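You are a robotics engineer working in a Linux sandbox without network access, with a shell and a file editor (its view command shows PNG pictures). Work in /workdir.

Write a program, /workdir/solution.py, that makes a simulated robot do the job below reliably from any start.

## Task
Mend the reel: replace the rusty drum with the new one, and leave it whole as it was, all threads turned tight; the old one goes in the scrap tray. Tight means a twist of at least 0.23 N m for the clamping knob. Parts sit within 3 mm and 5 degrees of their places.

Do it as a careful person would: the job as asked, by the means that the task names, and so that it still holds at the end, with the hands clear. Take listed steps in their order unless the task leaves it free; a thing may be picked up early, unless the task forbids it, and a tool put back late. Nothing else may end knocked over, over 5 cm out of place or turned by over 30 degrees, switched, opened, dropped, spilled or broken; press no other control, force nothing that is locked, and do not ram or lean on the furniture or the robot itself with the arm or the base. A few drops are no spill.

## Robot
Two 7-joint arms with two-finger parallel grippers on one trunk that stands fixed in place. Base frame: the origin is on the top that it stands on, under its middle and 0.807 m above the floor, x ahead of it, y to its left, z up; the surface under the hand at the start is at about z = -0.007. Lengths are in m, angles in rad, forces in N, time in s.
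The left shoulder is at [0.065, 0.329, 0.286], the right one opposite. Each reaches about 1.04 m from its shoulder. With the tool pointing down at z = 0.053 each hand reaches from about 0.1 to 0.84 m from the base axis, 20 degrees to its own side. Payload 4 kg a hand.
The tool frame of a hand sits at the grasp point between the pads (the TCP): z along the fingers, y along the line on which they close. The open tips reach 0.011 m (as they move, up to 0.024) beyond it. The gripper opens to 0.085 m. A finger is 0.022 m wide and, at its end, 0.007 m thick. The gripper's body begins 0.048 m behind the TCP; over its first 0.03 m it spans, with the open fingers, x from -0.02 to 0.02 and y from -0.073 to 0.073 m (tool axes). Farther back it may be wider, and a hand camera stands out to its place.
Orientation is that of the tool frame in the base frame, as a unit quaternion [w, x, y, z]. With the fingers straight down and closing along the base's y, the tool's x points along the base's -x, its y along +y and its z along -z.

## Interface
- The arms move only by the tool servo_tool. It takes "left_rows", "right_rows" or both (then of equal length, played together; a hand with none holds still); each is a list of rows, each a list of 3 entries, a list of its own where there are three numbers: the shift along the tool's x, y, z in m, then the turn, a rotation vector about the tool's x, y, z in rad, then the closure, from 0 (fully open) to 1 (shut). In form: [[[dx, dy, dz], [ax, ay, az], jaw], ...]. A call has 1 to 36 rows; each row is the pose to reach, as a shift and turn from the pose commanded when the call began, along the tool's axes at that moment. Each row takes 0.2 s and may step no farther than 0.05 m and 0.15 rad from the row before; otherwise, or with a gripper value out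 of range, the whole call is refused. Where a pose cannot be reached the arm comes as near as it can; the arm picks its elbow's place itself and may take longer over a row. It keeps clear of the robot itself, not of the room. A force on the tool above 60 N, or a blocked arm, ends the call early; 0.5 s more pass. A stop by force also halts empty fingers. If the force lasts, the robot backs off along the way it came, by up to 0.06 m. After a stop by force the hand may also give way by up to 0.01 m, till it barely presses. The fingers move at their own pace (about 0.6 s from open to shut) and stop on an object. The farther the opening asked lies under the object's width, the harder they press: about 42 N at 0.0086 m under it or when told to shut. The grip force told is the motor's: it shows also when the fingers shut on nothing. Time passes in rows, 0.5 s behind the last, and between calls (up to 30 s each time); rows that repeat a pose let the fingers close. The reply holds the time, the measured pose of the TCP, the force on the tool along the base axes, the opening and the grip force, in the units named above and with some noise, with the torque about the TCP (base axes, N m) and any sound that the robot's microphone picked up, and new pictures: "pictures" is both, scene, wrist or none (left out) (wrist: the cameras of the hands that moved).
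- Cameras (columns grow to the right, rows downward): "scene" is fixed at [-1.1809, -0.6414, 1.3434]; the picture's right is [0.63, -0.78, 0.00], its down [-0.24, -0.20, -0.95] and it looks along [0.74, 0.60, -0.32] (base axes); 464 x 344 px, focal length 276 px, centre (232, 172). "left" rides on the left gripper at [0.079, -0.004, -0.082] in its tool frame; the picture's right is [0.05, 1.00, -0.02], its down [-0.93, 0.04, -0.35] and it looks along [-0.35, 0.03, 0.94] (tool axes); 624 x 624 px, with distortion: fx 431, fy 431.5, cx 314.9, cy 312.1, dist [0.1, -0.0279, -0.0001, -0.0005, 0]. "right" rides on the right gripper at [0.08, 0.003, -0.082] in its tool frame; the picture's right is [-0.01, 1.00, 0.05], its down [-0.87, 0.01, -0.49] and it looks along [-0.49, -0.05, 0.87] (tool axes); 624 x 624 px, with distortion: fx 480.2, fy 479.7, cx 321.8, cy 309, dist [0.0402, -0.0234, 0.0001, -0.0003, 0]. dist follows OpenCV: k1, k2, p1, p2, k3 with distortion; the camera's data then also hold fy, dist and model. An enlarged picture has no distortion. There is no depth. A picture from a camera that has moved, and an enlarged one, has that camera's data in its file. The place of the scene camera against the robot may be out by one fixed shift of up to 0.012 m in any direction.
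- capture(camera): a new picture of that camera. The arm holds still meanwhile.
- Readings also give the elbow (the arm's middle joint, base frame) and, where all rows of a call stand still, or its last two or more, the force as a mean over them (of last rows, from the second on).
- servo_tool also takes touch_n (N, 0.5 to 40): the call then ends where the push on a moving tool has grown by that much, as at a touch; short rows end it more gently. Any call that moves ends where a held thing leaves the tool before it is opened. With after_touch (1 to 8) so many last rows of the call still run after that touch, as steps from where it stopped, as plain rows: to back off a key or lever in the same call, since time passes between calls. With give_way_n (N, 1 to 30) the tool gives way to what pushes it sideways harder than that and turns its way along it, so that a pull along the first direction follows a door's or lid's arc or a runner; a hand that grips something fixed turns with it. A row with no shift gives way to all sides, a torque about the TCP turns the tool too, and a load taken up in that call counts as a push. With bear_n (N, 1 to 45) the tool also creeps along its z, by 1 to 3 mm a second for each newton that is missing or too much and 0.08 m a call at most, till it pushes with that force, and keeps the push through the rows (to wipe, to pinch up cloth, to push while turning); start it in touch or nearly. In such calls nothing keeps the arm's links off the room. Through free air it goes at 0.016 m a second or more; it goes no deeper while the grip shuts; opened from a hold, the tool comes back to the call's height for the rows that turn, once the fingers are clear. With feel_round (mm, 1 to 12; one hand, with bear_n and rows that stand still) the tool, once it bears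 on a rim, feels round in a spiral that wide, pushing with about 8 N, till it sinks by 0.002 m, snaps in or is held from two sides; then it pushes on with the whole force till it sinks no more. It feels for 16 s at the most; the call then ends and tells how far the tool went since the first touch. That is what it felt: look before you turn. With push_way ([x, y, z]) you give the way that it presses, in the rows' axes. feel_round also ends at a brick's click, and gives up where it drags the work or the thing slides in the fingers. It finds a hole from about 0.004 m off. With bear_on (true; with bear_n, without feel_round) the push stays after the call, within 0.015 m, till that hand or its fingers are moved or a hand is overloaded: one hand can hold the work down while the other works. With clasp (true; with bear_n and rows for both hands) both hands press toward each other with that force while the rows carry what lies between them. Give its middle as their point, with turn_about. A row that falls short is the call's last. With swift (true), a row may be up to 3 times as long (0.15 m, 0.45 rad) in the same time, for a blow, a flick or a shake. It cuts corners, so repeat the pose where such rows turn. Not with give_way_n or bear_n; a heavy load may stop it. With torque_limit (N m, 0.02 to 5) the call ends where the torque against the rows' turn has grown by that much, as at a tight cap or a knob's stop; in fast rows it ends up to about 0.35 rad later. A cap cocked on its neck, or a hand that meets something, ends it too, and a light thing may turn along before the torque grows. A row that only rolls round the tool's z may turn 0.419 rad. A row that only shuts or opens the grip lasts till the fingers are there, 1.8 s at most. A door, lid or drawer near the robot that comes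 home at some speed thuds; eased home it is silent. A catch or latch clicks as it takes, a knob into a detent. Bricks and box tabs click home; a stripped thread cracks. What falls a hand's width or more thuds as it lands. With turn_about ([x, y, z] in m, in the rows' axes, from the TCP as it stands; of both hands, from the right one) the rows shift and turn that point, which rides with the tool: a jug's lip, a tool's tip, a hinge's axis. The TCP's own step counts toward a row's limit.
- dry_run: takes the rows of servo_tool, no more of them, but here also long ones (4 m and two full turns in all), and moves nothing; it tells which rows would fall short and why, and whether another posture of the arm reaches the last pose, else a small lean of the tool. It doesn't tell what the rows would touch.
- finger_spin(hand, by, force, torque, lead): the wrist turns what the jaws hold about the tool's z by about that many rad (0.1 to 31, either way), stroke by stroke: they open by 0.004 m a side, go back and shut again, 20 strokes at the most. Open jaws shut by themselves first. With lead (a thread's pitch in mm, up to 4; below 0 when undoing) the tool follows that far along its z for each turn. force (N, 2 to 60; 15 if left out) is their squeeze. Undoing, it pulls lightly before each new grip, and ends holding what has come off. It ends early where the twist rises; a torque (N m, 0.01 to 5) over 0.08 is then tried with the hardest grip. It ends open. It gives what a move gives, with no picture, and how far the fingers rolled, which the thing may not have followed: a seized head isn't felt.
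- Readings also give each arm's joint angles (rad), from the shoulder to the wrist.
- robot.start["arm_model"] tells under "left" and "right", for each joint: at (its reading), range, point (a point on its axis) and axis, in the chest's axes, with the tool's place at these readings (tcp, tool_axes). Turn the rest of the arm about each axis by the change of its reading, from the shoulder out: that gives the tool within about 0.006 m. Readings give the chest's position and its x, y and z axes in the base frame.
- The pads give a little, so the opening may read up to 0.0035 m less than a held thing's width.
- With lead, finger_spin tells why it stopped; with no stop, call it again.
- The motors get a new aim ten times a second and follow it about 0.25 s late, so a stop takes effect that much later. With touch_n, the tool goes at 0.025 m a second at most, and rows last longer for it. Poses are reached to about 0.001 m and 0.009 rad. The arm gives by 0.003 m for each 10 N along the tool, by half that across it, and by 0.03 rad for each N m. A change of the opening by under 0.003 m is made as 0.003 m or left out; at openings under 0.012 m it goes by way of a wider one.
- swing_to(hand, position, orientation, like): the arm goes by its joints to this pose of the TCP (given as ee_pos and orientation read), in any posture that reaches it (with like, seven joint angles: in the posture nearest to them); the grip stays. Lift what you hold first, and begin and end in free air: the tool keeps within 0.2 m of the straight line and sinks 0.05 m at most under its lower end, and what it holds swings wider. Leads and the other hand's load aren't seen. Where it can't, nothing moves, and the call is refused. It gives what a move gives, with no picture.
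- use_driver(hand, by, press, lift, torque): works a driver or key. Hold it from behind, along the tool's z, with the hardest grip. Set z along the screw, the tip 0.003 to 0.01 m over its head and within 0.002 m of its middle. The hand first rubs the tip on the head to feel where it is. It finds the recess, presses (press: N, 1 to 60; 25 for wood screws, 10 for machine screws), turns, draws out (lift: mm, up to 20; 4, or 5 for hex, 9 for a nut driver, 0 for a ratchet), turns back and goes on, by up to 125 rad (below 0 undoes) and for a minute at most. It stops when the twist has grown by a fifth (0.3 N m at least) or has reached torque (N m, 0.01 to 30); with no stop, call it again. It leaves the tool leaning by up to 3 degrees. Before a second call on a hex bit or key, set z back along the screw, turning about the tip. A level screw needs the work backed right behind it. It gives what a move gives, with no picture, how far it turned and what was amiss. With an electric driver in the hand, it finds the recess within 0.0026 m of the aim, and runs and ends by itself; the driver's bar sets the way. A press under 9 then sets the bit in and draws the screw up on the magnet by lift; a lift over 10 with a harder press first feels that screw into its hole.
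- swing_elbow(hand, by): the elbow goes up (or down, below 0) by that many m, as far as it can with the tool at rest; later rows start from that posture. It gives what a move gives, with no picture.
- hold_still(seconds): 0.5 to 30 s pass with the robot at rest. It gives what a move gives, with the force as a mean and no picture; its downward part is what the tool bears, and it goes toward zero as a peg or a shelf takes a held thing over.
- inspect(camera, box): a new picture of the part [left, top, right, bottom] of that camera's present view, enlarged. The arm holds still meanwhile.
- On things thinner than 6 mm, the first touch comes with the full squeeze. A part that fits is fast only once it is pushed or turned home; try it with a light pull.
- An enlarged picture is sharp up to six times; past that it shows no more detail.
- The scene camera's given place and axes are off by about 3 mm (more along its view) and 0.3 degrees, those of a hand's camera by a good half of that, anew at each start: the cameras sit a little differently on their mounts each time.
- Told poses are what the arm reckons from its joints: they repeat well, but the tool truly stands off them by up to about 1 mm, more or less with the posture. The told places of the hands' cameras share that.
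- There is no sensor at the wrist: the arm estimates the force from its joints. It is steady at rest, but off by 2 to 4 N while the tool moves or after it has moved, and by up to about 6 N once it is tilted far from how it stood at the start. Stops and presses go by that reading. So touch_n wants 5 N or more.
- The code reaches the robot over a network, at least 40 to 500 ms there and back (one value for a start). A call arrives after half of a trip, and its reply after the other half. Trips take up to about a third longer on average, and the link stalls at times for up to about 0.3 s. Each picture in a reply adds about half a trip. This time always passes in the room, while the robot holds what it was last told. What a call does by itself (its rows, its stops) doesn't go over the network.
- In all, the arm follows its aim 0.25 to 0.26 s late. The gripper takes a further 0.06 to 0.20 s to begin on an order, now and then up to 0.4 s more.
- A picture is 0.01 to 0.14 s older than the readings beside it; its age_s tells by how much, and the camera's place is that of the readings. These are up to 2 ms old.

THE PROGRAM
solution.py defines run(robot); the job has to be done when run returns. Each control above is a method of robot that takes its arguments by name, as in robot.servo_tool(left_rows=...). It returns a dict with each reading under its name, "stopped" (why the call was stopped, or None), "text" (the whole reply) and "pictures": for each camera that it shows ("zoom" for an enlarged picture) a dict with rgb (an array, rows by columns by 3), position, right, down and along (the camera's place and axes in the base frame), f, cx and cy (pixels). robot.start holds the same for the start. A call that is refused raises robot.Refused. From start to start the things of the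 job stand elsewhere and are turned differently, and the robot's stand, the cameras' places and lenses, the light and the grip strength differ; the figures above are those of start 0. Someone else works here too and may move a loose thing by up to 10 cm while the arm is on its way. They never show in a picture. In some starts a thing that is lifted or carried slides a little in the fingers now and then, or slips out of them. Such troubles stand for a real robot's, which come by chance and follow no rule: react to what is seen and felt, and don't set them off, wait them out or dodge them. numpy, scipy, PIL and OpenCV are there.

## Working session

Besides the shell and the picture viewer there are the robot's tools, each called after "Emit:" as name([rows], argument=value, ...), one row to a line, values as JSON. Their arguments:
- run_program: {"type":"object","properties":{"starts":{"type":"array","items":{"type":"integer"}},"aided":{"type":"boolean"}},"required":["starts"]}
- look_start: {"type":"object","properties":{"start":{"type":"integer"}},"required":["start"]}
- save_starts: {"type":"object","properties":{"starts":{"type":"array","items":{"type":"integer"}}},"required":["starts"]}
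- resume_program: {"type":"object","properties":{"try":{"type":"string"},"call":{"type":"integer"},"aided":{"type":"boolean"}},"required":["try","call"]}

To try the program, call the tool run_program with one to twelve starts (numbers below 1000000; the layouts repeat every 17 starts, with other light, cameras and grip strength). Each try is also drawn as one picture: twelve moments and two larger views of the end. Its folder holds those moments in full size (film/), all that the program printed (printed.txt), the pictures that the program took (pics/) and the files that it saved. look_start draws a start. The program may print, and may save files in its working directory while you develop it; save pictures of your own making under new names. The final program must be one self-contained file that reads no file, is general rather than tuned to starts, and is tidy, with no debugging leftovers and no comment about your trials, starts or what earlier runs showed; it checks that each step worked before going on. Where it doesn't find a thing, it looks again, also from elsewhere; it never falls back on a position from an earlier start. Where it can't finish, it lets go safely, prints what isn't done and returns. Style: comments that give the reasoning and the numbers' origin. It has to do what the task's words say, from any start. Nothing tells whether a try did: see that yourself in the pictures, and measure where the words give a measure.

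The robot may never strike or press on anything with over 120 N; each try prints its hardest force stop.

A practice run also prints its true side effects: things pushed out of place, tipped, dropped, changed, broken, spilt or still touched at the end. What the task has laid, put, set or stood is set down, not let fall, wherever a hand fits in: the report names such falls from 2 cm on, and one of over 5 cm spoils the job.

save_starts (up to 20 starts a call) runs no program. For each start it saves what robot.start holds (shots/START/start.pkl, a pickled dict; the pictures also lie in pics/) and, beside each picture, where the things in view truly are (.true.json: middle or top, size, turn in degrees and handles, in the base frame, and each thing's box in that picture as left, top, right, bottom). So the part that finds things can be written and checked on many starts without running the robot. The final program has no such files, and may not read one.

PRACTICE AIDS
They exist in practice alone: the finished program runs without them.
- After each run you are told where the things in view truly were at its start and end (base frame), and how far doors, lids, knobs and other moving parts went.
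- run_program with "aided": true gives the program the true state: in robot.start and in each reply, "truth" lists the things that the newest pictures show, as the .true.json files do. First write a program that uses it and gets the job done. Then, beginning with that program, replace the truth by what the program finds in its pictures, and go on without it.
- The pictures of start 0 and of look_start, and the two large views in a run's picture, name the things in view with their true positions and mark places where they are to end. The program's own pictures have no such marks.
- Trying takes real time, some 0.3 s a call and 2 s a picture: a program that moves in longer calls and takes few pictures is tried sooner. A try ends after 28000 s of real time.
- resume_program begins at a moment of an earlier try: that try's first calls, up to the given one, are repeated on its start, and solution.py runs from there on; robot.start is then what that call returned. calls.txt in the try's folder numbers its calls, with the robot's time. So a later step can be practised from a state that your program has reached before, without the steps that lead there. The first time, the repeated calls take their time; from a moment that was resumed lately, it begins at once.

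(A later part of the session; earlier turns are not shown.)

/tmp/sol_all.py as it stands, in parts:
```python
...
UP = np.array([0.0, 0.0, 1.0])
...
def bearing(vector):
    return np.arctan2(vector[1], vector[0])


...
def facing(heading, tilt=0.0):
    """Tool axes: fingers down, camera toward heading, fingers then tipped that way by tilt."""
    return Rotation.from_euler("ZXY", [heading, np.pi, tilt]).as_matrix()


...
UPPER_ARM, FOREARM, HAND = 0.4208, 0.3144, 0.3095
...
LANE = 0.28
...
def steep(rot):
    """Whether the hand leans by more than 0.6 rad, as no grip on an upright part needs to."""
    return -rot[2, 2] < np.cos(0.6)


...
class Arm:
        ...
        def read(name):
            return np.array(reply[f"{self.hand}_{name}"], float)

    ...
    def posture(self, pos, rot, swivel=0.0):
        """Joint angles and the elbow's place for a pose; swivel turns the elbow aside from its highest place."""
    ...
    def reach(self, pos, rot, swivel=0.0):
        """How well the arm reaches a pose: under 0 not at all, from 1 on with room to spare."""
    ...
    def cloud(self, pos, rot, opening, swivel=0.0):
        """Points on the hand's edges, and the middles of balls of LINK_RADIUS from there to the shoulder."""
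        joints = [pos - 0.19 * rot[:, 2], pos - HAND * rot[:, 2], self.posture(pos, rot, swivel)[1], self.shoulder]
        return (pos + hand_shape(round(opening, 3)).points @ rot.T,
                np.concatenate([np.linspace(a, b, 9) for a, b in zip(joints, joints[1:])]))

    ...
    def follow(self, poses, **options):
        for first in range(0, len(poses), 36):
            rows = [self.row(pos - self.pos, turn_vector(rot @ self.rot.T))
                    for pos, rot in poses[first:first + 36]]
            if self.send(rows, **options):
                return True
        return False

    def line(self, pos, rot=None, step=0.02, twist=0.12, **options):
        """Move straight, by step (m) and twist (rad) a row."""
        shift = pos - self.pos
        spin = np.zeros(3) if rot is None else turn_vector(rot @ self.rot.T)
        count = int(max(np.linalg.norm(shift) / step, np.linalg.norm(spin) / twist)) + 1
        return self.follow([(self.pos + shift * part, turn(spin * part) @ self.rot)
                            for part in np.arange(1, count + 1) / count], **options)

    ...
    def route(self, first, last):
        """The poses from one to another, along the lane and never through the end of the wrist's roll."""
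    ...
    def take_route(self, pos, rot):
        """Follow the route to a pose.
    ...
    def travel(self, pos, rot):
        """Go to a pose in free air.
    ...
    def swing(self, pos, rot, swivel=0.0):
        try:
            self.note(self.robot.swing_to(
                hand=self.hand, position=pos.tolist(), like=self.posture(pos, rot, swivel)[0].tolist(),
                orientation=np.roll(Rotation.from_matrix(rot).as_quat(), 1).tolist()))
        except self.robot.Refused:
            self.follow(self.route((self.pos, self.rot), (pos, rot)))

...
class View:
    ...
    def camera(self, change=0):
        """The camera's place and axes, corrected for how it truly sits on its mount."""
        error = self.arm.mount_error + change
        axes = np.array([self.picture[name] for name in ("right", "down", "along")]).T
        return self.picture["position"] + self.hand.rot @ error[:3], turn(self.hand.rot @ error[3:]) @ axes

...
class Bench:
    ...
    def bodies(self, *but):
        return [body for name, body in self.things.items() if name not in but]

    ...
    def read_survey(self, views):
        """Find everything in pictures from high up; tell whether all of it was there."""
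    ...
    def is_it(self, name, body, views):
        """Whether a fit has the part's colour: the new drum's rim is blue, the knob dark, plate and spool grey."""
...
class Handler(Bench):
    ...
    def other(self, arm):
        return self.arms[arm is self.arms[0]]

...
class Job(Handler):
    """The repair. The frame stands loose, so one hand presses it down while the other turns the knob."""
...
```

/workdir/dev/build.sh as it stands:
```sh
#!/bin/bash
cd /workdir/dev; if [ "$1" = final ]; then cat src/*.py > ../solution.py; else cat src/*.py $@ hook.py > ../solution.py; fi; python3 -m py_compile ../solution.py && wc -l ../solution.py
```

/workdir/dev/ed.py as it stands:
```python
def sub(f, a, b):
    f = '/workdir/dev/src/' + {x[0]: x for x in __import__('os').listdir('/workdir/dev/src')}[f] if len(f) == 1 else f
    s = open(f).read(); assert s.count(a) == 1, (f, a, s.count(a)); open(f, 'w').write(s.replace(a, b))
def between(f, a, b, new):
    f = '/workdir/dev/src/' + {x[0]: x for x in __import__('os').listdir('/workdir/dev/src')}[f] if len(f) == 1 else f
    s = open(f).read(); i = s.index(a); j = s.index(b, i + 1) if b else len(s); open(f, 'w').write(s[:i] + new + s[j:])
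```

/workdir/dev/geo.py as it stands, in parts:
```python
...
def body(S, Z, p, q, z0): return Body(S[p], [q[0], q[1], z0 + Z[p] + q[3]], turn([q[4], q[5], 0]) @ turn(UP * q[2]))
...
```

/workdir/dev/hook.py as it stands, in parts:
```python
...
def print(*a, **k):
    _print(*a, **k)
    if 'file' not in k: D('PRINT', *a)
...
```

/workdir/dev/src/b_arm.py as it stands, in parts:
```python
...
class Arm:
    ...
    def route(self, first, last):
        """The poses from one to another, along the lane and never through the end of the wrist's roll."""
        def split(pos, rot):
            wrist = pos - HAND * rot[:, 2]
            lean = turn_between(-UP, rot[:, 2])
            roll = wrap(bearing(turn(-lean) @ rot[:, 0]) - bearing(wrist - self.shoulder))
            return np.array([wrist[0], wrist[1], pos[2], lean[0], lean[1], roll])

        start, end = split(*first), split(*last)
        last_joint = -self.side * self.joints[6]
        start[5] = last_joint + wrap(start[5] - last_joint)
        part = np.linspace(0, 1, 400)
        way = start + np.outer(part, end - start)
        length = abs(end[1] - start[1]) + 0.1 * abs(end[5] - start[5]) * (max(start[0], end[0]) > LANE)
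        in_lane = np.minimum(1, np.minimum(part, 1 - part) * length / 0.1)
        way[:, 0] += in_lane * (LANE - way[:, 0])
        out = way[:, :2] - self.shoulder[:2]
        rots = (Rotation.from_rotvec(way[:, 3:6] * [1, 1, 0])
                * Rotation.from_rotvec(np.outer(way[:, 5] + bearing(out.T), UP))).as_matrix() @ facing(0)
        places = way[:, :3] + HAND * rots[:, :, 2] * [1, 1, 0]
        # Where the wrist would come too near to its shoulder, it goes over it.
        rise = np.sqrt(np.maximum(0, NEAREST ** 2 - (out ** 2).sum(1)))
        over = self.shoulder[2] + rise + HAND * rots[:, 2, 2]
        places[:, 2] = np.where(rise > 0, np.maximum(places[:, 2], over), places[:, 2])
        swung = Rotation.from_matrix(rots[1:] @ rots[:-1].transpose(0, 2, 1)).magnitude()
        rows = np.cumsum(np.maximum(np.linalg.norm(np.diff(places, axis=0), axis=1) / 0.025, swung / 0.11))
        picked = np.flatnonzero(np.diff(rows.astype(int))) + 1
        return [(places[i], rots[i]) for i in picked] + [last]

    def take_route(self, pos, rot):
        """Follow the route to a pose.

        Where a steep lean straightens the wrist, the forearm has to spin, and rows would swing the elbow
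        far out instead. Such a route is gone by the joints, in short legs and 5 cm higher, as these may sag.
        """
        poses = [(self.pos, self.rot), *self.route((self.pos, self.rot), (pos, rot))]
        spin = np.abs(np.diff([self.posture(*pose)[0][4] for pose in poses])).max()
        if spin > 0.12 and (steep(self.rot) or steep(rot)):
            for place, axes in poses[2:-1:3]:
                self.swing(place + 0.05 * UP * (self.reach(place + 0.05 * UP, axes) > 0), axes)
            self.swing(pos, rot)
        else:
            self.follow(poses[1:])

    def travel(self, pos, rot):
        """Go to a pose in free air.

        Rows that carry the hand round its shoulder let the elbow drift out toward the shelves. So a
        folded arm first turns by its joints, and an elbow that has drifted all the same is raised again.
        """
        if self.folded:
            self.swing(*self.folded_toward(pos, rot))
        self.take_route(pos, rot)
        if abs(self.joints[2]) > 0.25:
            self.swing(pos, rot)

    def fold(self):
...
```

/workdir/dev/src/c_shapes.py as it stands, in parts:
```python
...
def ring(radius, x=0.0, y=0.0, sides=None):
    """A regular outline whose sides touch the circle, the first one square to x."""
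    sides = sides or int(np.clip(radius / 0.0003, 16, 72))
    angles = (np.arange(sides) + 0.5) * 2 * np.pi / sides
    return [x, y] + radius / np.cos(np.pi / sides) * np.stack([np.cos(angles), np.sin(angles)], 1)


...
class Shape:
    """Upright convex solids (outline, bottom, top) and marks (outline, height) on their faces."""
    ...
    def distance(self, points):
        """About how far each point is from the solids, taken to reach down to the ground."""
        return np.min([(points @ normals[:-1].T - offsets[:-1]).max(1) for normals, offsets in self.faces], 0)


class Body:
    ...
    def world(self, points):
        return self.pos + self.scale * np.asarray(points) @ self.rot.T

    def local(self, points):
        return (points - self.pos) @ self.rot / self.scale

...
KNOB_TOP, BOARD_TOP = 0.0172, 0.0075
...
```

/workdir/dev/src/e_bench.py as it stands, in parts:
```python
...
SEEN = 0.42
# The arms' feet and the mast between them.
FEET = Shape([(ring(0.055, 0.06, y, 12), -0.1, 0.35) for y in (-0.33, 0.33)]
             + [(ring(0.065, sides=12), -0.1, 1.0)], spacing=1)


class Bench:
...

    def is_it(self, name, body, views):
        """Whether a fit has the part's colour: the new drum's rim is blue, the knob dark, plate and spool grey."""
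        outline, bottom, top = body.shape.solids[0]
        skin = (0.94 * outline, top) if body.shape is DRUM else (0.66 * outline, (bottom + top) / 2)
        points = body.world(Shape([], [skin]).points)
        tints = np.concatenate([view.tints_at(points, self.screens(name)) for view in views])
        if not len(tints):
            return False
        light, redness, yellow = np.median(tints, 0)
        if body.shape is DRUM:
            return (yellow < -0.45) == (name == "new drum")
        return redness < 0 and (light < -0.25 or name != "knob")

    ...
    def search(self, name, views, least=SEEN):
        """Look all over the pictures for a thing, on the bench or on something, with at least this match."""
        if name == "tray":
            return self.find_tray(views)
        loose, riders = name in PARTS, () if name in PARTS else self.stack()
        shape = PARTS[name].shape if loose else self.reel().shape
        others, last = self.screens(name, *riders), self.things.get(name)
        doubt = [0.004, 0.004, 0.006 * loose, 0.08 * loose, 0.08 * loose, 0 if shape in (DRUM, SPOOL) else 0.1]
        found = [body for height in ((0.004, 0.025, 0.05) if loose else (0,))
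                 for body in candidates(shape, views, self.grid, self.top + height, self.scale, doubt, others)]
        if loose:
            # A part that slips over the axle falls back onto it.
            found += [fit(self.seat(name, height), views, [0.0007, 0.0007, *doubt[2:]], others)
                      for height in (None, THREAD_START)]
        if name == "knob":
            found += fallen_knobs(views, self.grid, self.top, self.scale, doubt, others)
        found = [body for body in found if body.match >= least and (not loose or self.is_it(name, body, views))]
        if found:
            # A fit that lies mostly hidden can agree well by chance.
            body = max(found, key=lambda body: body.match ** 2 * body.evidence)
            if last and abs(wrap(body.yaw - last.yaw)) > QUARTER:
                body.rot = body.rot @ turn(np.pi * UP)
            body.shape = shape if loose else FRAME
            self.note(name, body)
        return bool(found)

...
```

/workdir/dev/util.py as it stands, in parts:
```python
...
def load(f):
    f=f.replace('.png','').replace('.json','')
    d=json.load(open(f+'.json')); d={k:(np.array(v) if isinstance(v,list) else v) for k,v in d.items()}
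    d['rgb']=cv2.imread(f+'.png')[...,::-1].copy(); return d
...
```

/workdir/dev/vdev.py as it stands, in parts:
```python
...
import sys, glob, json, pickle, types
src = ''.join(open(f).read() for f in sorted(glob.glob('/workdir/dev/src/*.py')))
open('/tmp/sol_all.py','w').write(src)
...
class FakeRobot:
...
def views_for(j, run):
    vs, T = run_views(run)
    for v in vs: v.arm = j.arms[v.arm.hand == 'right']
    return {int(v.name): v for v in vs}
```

View /tmp/m.png

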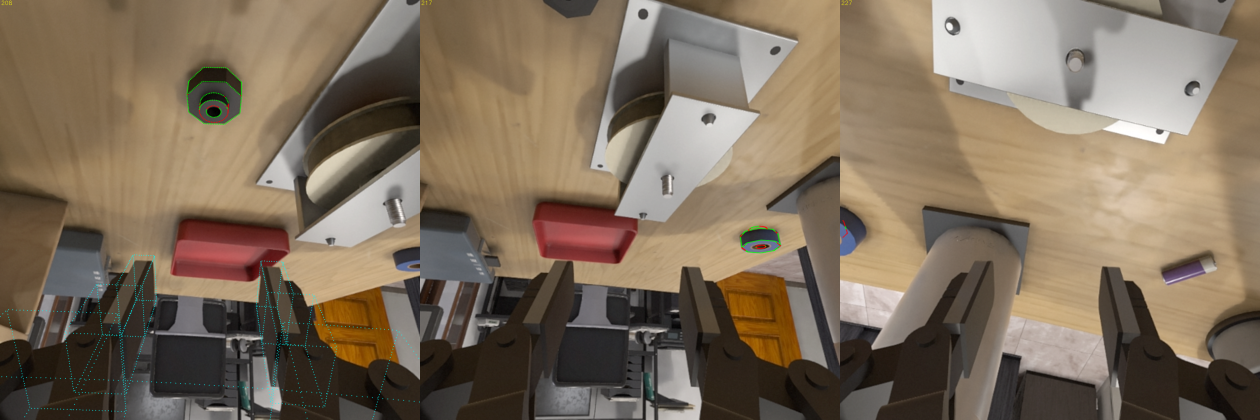

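```bash
cd /workdir/dev; cat > /tmp/e.py <<'EOF'
import sys; sys.path.insert(0,'/workdir/dev')
from ed import *
between('b','    def take_route(','    def travel(','''    def take_route(self, pos, rot):
        """Follow the route to a pose; where the hand would brush the robot's feet, it turns farther out."""
        def moved_out(place, axes, by):
            out = place + [by, 0, 0]
            return (out if place[0] < LANE and self.reach(out, axes) > 0 else place), axes

        def room(poses):
            return min(0.008, *(FEET.distance(self.cloud(*pose, self.opening)[0]).min() for pose in poses))

        ends = [(moved_out(self.pos, self.rot, first), moved_out(pos, rot, last))
                for first, last in itertools.product((0, 0.04, 0.08), repeat=2)]
        poses = max(([first, *self.route(first, last)] for first, last in ends), key=room)
        if poses[0][0][0] > self.pos[0]:
            self.line(*poses[0])
        # Where a steep lean straightens the wrist, the forearm has to spin, and rows would swing the elbow
        # far out instead. Such a route is gone by the joints, in short legs and 5 cm higher, as these may sag.
        spin = np.abs(np.diff([self.posture(*pose)[0][4] for pose in poses])).max()
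        if spin > 0.12 and (steep(self.rot) or steep(rot)):
            for place, axes in poses[2:-1:3]:
                self.swing(place + 0.05 * UP * (self.reach(place + 0.05 * UP, axes) > 0), axes)
            self.swing(*poses[-1])
        else:
            self.follow(poses[1:])
        if poses[-1][0][0] > pos[0]:
            self.line(pos, rot)

''')
sub('b','''        way[:, 0] += in_lane * (LANE - way[:, 0])
        out = way[:, :2] - self.shoulder[:2]
        rots = (Rotation.from_rotvec(way[:, 3:6] * [1, 1, 0])
                * Rotation.from_rotvec(np.outer(way[:, 5] + bearing(out.T), UP))).as_matrix() @ facing(0)
''','''        leans = Rotation.from_rotvec(way[:, 3:6] * [1, 1, 0])
        # The wrist keeps to the lane as long as the fingers of a leaning hand stay near it.
        ahead = HAND * leans.apply(-UP)[:, 0]
        way[:, 0] += in_lane * (LANE - ahead + np.clip(ahead, -0.08, 0.12) - way[:, 0])
        out = way[:, :2] - self.shoulder[:2]
        rots = (leans * Rotation.from_rotvec(np.outer(way[:, 5] + bearing(out.T), UP))).as_matrix() @ facing(0)
''')
sub('e','''# The arms' feet and the mast between them.
FEET = Shape([(ring(0.055, 0.06, y, 12), -0.1, 0.35) for y in (-0.33, 0.33)]
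             + [(ring(0.065, sides=12), -0.1, 1.0)], spacing=1)
''','')
s=open('/workdir/dev/src/c_shapes.py').read().rstrip('\n')+'''
# The arms' feet and the mast between them.
FEET = Shape([(ring(0.055, 0.06, y, 12), -0.1, 0.35) for y in (-0.33, 0.33)]
             + [(ring(0.065, sides=12), -0.1, 1.0)], spacing=1)
'''
open('/workdir/dev/src/c_shapes.py','w').write(s)
sub('e','''        """Whether a fit has the part's colour: the new drum's rim is blue, the knob dark, plate and spool grey."""
''','''        """Whether a fit rests on something and has the part's colour: blue for the new drum's rim, else grey."""
        edges = body.world(body.shape.points)
        gaps = [other.shape.distance(other.local(edges)).min() for other in self.bodies(name)]
        if min(abs(edges[:, 2].min() - self.top - BOARD_TOP / 2), *gaps) > 0.018:
            return False
''')
sub('e','return redness < 0 and','return -0.35 < redness < 0 and')
EOF
python3 /tmp/e.py; python3 - <<'EOF'
import glob,re
# even out the blank lines between the source files
fs=sorted(glob.glob('/workdir/dev/src/*.py'))
for i,f in enumerate(fs):
    s=open(f).read().strip('\n'); open(f,'w').write(('\n\n' if i else '')+s+'\n')
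EOF
./build.sh tumble.py; awk 'length>120{print FILENAME": "FNR": "length}' src/*.py; cat > t_sur2.py <<'EOF'
from vdev import *
for run in sys.argv[1:]:
    S,_=pickle.load(open(f'/workdir/runs/{run}/states.pkl','rb')); old=S[0]['things']
    j=Job(FakeRobot(pickle.load(open('/workdir/shots/0/start.pkl','rb')))); V=list(views_for(j,run).values())[:10]
    ok=j.read_survey(V); d=j.things.get('new drum')
    print(run,ok,d and (np.round(1000*(d.pos-old['new drum'][0])[:2]),round(1000*(d.pos[2]-j.top),1),round(d.match,2)),flush=True)
EOF
time ./par.sh t_sur2.py ../runs/030_* ../runs/031_* | sed 's/np.float64//g'
```

```text
1720 ../solution.py
030_start51 True (array([0., 0.]), (9.8), (0.87))
030_start56 True (array([0., 0.]), (6.9), (0.72))
030_start58 True (array([0., 0.]), (13.4), (0.81))
030_start61 True (array([0., 0.]), (8.6), (0.81))
030_start64 True (array([0., 0.]), (9.4), (0.78))
031_start70 True (array([0., 0.]), (7.4), (0.66))
031_start72 True (array([0., 0.]), (4.6), (0.79))
031_start74 True (array([0., 0.]), (7.1), (0.81))
031_start76 True (array([0., 0.]), (7.6), (0.81))
031_start78 True (array([0., 0.]), (8.1), (0.85))
031_start80 True (array([0., 0.]), (6.9), (0.77))
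030_start52 True (array([0., 0.]), (7.2), (0.8))
030_start57 True (array([0., 0.]), (7.5), (0.88))
030_start59 True (array([0., 0.]), (14.8), (0.79))
030_start63 True (array([0., 0.]), (8.7), (0.77))
030_start65 True (array([0., 0.]), (8.3), (0.78))
031_start71 True (array([0., 0.]), (16.2), (0.83))
031_start73 True (array([0., 0.]), (7.4), (0.75))
031_start75 True (array([0., 0.]), (9.9), (0.81))
031_start77 True (array([0., 0.]), (7.6), (0.69))
031_start79 True (array([0., 0.]), (7.4), (0.85))
031_start81 True (array([0., 0.]), (11.3), (0.83))
real	6m35.303s
user	12m21.618s
sys	0m32.063s
```

```bash
cd /workdir/dev; cat > /tmp/e.py <<'EOF'
import sys; sys.path.insert(0,'/workdir/dev')
from ed import *
between('e','    def is_it(','        outline, bottom, top = body.shape.solids[0]','''    def rests(self, name, body, views):
        """Whether a fit lies on the bench or on something; pictures tell a distance to within 8 %."""
        edges = body.world(body.shape.points)
        gaps = [other.shape.distance(other.local(edges)).min() for other in self.bodies(name)]
        distance = min(np.linalg.norm(view.camera()[0] - body.pos) for view in views)
        return min(abs(edges[:, 2].min() - self.top), *gaps) < 0.08 * distance

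    def has_colour(self, name, body, views):
        """Whether a fit has the part's colour: of the drums only the new one has a blue rim; the rest is grey."""
''')
sub('e','''        found = [body for body in found if body.match >= least and (not loose or self.is_it(name, body, views))]
''','''        found = [body for body in found if body.match >= least
                 and (not loose or self.rests(name, body, views) and self.has_colour(name, body, views))]
''')
EOF
python3 /tmp/e.py; grep -n is_it src/*.py; ./build.sh tumble.py
```

```text
1724 ../solution.py
```

Emit:
run_program(starts=[75,78,73,79], aided=true)

```text
start 75: the program ran to its end; ended at 1349 s after 497 calls; force stops 0; side effects: none; picture: runs/036_start75/film.png
truly, at the start (base frame, m): reel frame middle [0.272, 0.27, 0.029], turned -95.0 degrees; new drum middle [0.221, -0.056, 0.009], turned 120.0 degrees; strap spool middle [0.272, 0.27, 0.03], turned -95.0 degrees; side plate middle [0.272, 0.27, 0.049], turned -95.0 degrees; clamping knob middle [0.272, 0.27, 0.059], turned -95.0 degrees; reel scrap top [0.325, 0.513, -0.002], turned -90.0 degrees; reel leaflet middle [0.598, 0.175, 0.261], turned -98.0 degrees; leaflet riser middle [0.58, 0.177, 0.061], turned -98.0 degrees; reel parts board middle [0.293, -0.09, 0.003], turned -96.0 degrees; scrap tray middle [0.325, 0.513, 0.008], turned -90.0 degrees; punch lever middle [0.696, 0.639, 0.267], turned to -0.0 degrees (shut 0.0, open 60.0); label roll lid middle [0.636, -0.164, 0.087], turned to -0.0 degrees (shut 0.0, open 100.0); postage label printer middle [0.592, -0.16, 0.038], turned -95.0 degrees; punch waste drawer middle [0.606, 0.648, 0.005], slid to 0.0 (shut 0.0, open 0.114); punch pins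 middle [0.707, 0.638, 0.067], slid to -0.0 (shut 0.0, open 0.015); heavy hole punch middle [0.641, 0.644, 0.043], turned -95.0 degrees
truly, at the end (base frame, m): reel frame middle [0.273, 0.268, 0.029], turned -95.0 degrees; new drum middle [0.221, -0.056, 0.009], turned 120.0 degrees; strap spool middle [0.272, 0.267, 0.03], turned -95.0 degrees; side plate middle [0.273, 0.267, 0.049], turned -95.0 degrees; clamping knob middle [0.389, 0.282, 0.003], turned 22.0 degrees; reel scrap top [0.325, 0.513, -0.002], turned -90.0 degrees; leaflet riser middle [0.58, 0.177, 0.061], turned -98.0 degrees; reel leaflet middle [0.598, 0.175, 0.261], turned -98.0 degrees; scrap tray middle [0.325, 0.513, 0.008], turned -90.0 degrees; sticky tape middle [0.071, 0.473, 0.003], turned -154.0 degrees; reel parts board middle [0.293, -0.09, 0.003], turned -96.0 degrees; top left bench drawer middle [0.272, 0.563, -0.154], slid to 0.0 (shut 0.0, open 0.45)
truly, parts that move: punch lever turns from 0 (shut) to 60 (open) degrees: -0 at the start, -0 to -0 on the way, -0 at the end; label roll lid turns from 0 (shut) to 100 (open) degrees: -0 at the start, -0 to -0 on the way, -0 at the end; punch waste drawer slides from 0 (shut) to 114 (open) mm: 0 at the start, 0 to 0 on the way, 0 at the end; punch pins slides from 0 (shut) to 15 (open) mm: -0 at the start, -0 to -0 on the way, -0 at the end; top left bench drawer slides from 0 (shut) to 450 (open) mm: 0 at the start, 0 to 0 on the way, 0 at the end; postage label printer print button slides from 0 (shut) to 2 (open) mm: -0 at the start, -0 to -0 on the way, -0 at the end; postal scale tare button slides from 0 (shut) to 2 (open) mm: -0 at the start, -0 to -0 on the way, -0 at the end; calculator seven key slides from 0 (shut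) to 2 (open) mm: -0 at the start, -0 to -0 on the way, -0 at the end
  [200] ['heard: thud']
DROP
lies [384. 364.  -7.] 1
  [235] ['heard: thud']
DROP
lies [336.  79.  11.] 179
the knob stopped 7 mm over its place; trying again
now 2 0
DROP
lies [340. 382.  12.] 179
now 0 0
  [447] ['heard: thud']
DROP
lies [376. 241.   8.] 90
now 1 0
calls 497 pictures 64

start 78: the program ran to its end; ended at 1286 s after 450 calls; force stops 0; side effects: none; picture: runs/036_start78/film.png
truly, at the start (base frame, m): reel frame middle [0.308, 0.295, 0.027], turned -118.0 degrees; new drum middle [0.345, 0.146, 0.007], turned 0.0 degrees; strap spool middle [0.308, 0.295, 0.028], turned -118.0 degrees; side plate middle [0.308, 0.295, 0.046], turned -118.0 degrees; clamping knob middle [0.308, 0.295, 0.058], turned 68.0 degrees; punch lever middle [0.54, 0.737, 0.259], turned to -0.0 degrees (shut 0.0, open 60.0); reel leaflet middle [0.545, 0.29, 0.258], turned -85.0 degrees; postage label printer print button middle [0.562, -0.098, 0.087], slid to -0.0 (shut 0.0, open 0.002); reel parts board middle [0.302, 0.033, 0.0], turned -89.0 degrees; leaflet riser middle [0.526, 0.288, 0.058], turned -85.0 degrees; label roll lid middle [0.638, -0.062, 0.091], turned to -0.0 degrees (shut 0.0, open 100.0); postage label printer middle [0.591, -0.067, 0.038], turned -84.0 degrees; scrap tray middle [0.182, 0.502, 0.005], turned -63.0 degrees; punch pins middle [0.55, 0.738, 0.062], slid to -0.0 (shut 0.0, open 0.014); punch waste drawer middle [0.451, 0.728, 0.002], slid to 0.0 (shut 0.0, open 0.112); heavy hole punch middle [0.485, 0.732, 0.039], turned -84.0 degrees
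truly, at the end (base frame, m): reel frame middle [0.308, 0.294, 0.027], turned -118.0 degrees; new drum middle [0.345, 0.146, 0.007], turned 0.0 degrees; strap spool middle [0.308, 0.294, 0.028], turned -118.0 degrees; side plate middle [0.308, 0.294, 0.046], turned -118.0 degrees; clamping knob middle [0.408, 0.394, 0.0], turned -68.0 degrees; reel scrap top [0.182, 0.502, -0.005], turned -63.0 degrees; small blue t-shirt middle [0.103, -0.519, 0.025], its own corners (two of the hem, then the upper outer ends) [[0.024, -0.535, -0.008], [0.094, -0.516, -0.008], [0.161, -0.611, -0.008], [0.041, -0.449, -0.008]], the middle of its top edge [0.192, -0.534, -0.001], 19% lying open; calculator plus key middle [0.258, -0.562, 0.005], slid to -0.0 (shut 0.0, open 0.002); calculator equals key middle [0.253, -0.533, 0.005], slid to -0.0 (shut 0.0, open 0.002); scrap tray middle [0.182, 0.502, 0.005], turned -63.0 degrees; calculator zero key middle [0.248, -0.503, 0.005], slid to -0.0 (shut 0.0, open 0.002); calculator minus key middle [0.287, -0.557, 0.008], slid to -0.0 (shut 0.0, open 0.002); calculator three key middle [0.281, -0.528, 0.008], slid to -0.0 (shut 0.0, open 0.002); calculator clear key middle [0.243, -0.474, 0.005], slid to -0.0 (shut 0.0, open 0.002); calculator two key middle [0.276, -0.498, 0.008], slid to -0.0 (shut 0.0, open 0.002); calculator times key middle [0.315, -0.553, 0.011], slid to -0.0 (shut 0.0, open 0.002)
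truly, parts that move: punch lever turns from 0 (shut) to 60 (open) degrees: -0 at the start, -0 to -0 on the way, -0 at the end; postage label printer print button slides from 0 (shut) to 2 (open) mm: -0 at the start, -0 to -0 on the way, -0 at the end; label roll lid turns from 0 (shut) to 100 (open) degrees: -0 at the start, -0 to -0 on the way, -0 at the end; punch pins slides from 0 (shut) to 14 (open) mm: -0 at the start, -0 to -0 on the way, -0 at the end; punch waste drawer slides from 0 (shut) to 112 (open) mm: 0 at the start, 0 to 0 on the way, 0 at the end; postal scale tare button slides from 0 (shut) to 2 (open) mm: -0 at the start, -0 to -0 on the way, -0 at the end; calculator seven key slides from 0 (shut) to 2 (open) mm: -0 at the start, -0 to -0 on the way, -0 at the end; calculator four key slides from 0 (shut) to 2 (open) mm: -0 at the start, -0 to -0 on the way, -0 at the end
  [179] ['heard: thud']
DROP
lies [208. 342.   9.] 179
now 5 0
DROP
lies [331. 497.  -9.] 0
  [283] ['heard: thud']
DROP
lies [207. 344.   9.] 179
now 4 0
DROP
lies [344. 707.   0.] 88
the knob was not where it had been; trying again
no hand has room to grip the knob; trying again
no finger reaches the knob; trying again
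no hand has room to grip the knob; trying again
no finger reaches the knob; trying again
no hand has room to grip the knob; trying again
no finger reaches the knob; trying again
no hand has room to grip the knob; trying again
no finger reaches the knob; trying again
no hand has room to grip the knob; trying again
no finger reaches the knob; trying again
no hand has room to grip the knob; trying again
FAIL the knob could not be brought to the bench
calls 450 pictures 92

start 73: the program ran to its end; ended at 981 s after 346 calls; force stops 0; side effects: none; picture: runs/036_start73/film.png
truly, at the start (base frame, m): reel frame middle [0.318, -0.041, 0.027], turned -52.0 degrees; new drum middle [0.316, -0.299, 0.008], turned 56.0 degrees; strap spool middle [0.318, -0.041, 0.028], turned -52.0 degrees; side plate middle [0.318, -0.041, 0.045], turned -52.0 degrees; clamping knob middle [0.318, -0.041, 0.055], turned -52.0 degrees; reel scrap top [0.232, 0.204, -0.003], turned -73.0 degrees; reel leaflet middle [0.578, -0.079, 0.261], turned -86.0 degrees; leaflet riser middle [0.559, -0.08, 0.06], turned -86.0 degrees; postage label printer print button middle [0.614, -0.47, 0.088], slid to -0.0 (shut 0.0, open 0.002); punch lever middle [0.626, 0.364, 0.269], turned to -0.0 degrees (shut 0.0, open 60.0); reel parts board middle [0.284, -0.335, 0.001], turned -85.0 degrees; label roll lid middle [0.689, -0.438, 0.091], turned to -0.0 degrees (shut 0.0, open 100.0); postage label printer middle [0.643, -0.441, 0.039], turned -87.0 degrees; scrap tray middle [0.232, 0.204, 0.006], turned -73.0 degrees; punch waste drawer middle [0.534, 0.359, 0.005], slid to 0.0 (shut 0.0, open 0.115); punch pins middle [0.636, 0.365, 0.067], slid to -0.0 (shut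 0.0, open 0.015)
truly, at the end (base frame, m): reel frame middle [0.318, -0.041, 0.027], turned -53.0 degrees; new drum middle [0.316, -0.299, 0.008], turned 56.0 degrees; strap spool middle [0.318, -0.041, 0.028], turned -52.0 degrees; side plate middle [0.318, -0.042, 0.045], turned -53.0 degrees; clamping knob middle [0.151, -0.139, 0.001], turned 177.0 degrees; reel scrap top [0.232, 0.204, -0.003], turned -73.0 degrees; receipt pad middle [0.308, -0.692, -0.005], turned -84.0 degrees; reel parts board middle [0.284, -0.335, 0.001], turned -85.0 degrees; small blue t-shirt middle [0.137, -0.873, 0.027], its own corners (two of the hem, then the upper outer ends) [[0.058, -0.886, -0.006], [0.129, -0.87, -0.006], [0.192, -0.968, -0.006], [0.078, -0.801, -0.006]], the middle of its top edge [0.226, -0.892, 0.001], 19% lying open; calculator clear key middle [0.279, -0.834, 0.007], slid to -0.0 (shut 0.0, open 0.002); calculator one key middle [0.308, -0.83, 0.01], slid to -0.0 (shut 0.0, open 0.002); calculator four key middle [0.336, -0.826, 0.013], slid to -0.0 (shut 0.0, open 0.002); calculator seven key middle [0.365, -0.822, 0.016], slid to -0.0 (shut 0.0, open 0.002); calculator zero key middle [0.283, -0.863, 0.007], slid to -0.0 (shut 0.0, open 0.002); calculator two key middle [0.311, -0.86, 0.01], slid to -0.0 (shut 0.0, open 0.002); calculator five key middle [0.34, -0.856, 0.013], slid to -0.0 (shut 0.0, open 0.002)
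truly, parts that move: postage label printer print button slides from 0 (shut) to 2 (open) mm: -0 at the start, -0 to -0 on the way, -0 at the end; punch lever turns from 0 (shut) to 60 (open) degrees: -0 at the start, -0 to -0 on the way, -0 at the end; label roll lid turns from 0 (shut) to 100 (open) degrees: -0 at the start, -0 to -0 on the way, -0 at the end; punch waste drawer slides from 0 (shut) to 115 (open) mm: 0 at the start, 0 to 0 on the way, 0 at the end; punch pins slides from 0 (shut) to 15 (open) mm: -0 at the start, -0 to -0 on the way, -0 at the end; top left bench drawer slides from 0 (shut) to 450 (open) mm: 0 at the start, 0 to 0 on the way, 0 at the end; calculator clear key slides from 0 (shut) to 2 (open) mm: -0 at the start, -0 to -0 on the way, -0 at the end; middle left bench drawer slides from 0 (shut) to 450 (open) mm: 0 at the start, 0 to 0 on the way, 0 at the end
DROP
lies [ 151. -138.    9.] 179
the fingers shut to 0.020 m, not on the knob; trying again
the fingers shut to 0.020 m, not on the knob; trying again
the fingers shut to 0.020 m, not on the knob; trying again
the fingers shut to 0.020 m, not on the knob; trying again
the fingers shut to 0.020 m, not on the knob; trying again
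the fingers shut to 0.020 m, not on the knob; trying again
the fingers shut to 0.020 m, not on the knob; trying again
the fingers shut to 0.020 m, not on the knob; trying again
the fingers shut to 0.020 m, not on the knob; trying again
the fingers shut to 0.020 m, not on the knob; trying again
the fingers shut to 0.020 m, not on the knob; trying again
the fingers shut to 0.020 m, not on the knob; trying again
FAIL the knob could not be brought to the bench
calls 346 pictures 59

start 79: the program ran to its end; ended at 699 s after 262 calls; force stops 0; side effects: none; picture: runs/036_start79/film.png
truly, at the start (base frame, m): reel frame middle [0.225, -0.021, 0.025], turned -86.0 degrees; strap spool middle [0.225, -0.021, 0.026], turned -86.0 degrees; side plate middle [0.225, -0.021, 0.044], turned -86.0 degrees; clamping knob middle [0.225, -0.021, 0.054], turned -86.0 degrees; reel scrap top [0.248, 0.178, -0.005], turned -113.0 degrees; reel leaflet middle [0.594, -0.134, 0.259], turned -99.0 degrees; leaflet riser middle [0.576, -0.131, 0.059], turned -99.0 degrees; scrap tray middle [0.248, 0.178, 0.005], turned -113.0 degrees; punch lever middle [0.624, 0.334, 0.266], turned to -0.0 degrees (shut 0.0, open 60.0); reel parts board middle [0.263, -0.375, 0.0], turned -83.0 degrees; postage label printer print button middle [0.539, -0.495, 0.082], slid to -0.0 (shut 0.0, open 0.002); label roll lid middle [0.614, -0.471, 0.085], turned to -0.0 degrees (shut 0.0, open 100.0); postage label printer middle [0.57, -0.469, 0.035], turned -92.0 degrees; punch waste drawer middle [0.532, 0.337, 0.003], slid to 0.0 (shut 0.0, open 0.114)
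truly, at the end (base frame, m): reel frame middle [0.225, -0.022, 0.025], turned -87.0 degrees; strap spool middle [0.225, -0.022, 0.026], turned -87.0 degrees; side plate middle [0.225, -0.022, 0.044], turned -87.0 degrees; clamping knob middle [0.38, -0.294, 0.0], turned -151.0 degrees; reel scrap top [0.248, 0.178, -0.005], turned -113.0 degrees; reel parts board middle [0.263, -0.375, 0.0], turned -83.0 degrees; alkaline battery middle [0.057, -0.225, -0.002], turned -83.0 degrees; leaflet riser middle [0.576, -0.131, 0.059], turned -99.0 degrees; reel leaflet middle [0.594, -0.134, 0.259], turned -99.0 degrees; scrap tray middle [0.248, 0.178, 0.005], turned -113.0 degrees; postage label printer middle [0.57, -0.469, 0.035], turned -92.0 degrees; sticky tape middle [0.001, 0.146, 0.001], turned -149.0 degrees; label roll lid middle [0.614, -0.471, 0.085], turned to -0.0 degrees (shut 0.0, open 100.0)
truly, parts that move: punch lever turns from 0 (shut) to 60 (open) degrees: -0 at the start, -0 to -0 on the way, -0 at the end; postage label printer print button slides from 0 (shut) to 2 (open) mm: -0 at the start, -0 to -0 on the way, -0 at the end; label roll lid turns from 0 (shut) to 100 (open) degrees: -0 at the start, -0 to -0 on the way, -0 at the end; punch waste drawer slides from 0 (shut) to 114 (open) mm: 0 at the start, 0 to 0 on the way, 0 at the end; postal scale tare button slides from 0 (shut) to 2 (open) mm: -0 at the start, -0 to -0 on the way, -0 at the end; calculator one key slides from 0 (shut) to 2 (open) mm: -0 at the start, -0 to -0 on the way, -0 at the end; calculator four key slides from 0 (shut) to 2 (open) mm: -0 at the start, -0 to -0 on the way, -0 at the end; calculator clear key slides from 0 (shut) to 2 (open) mm: -0 at the start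, -0 to -0 on the way, -0 at the end
DROP
lies [ 301. -233.    6.] 90
now 0 0
DROP
lies [ 277. -188.   -9.] 0
DROP
lies [357.  97.  -9.] 0
DROP
lies [ 379. -294.   -9.] 0
calls 262 pictures 33
```

```bash
cd /workdir; ls; ls dev; ls runs 2>/dev/null | tail -20; wc -l dev/src/*.py
```

```text
__pycache__
dev
pics
runs
shots
solution.py
start0
base.py
build.sh
c1.py
drop.py
drop2.py
e1.py
e10.py
e2.py
e3.py
e4.py
e5.py
e6.py
e7.py
e8.py
e9.py
e9h.py
ed.py
geo.py
hook.py
layouts.pkl
layouts.py
mont.py
par.sh
short.py
src
src_v31
t.py
t_cal.py
t_cal2.py
t_drift.py
t_elbow.py
t_elmax.py
t_flip.py
t_frame.py
t_knobz.py
t_lift.py
t_log.py
t_plan.py
t_rand.py
t_rows.py
t_show.py
t_spin.py
t_sur2.py
t_survey.py
t_tint.py
t_top.py
t_top2.py
t_top3.py
t_turn.py
tumble.py
util.py
vdev.py
why.py
x1.py
032_start85
032_start86
032_start88
033_start82
033_start83
034_start70
034_start71
034_start75
034_start76
034_start78
034_start80
035_start70
035_start71
035_start75
035_start76
035_start78
036_start73
036_start75
036_start78
036_start79
   77 dev/src/a_head.py
  253 dev/src/b_arm.py
  147 dev/src/c_shapes.py
  237 dev/src/d_view.py
  297 dev/src/e_bench.py
  413 dev/src/f_handle.py
  202 dev/src/g_job.py
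 1626 total
```

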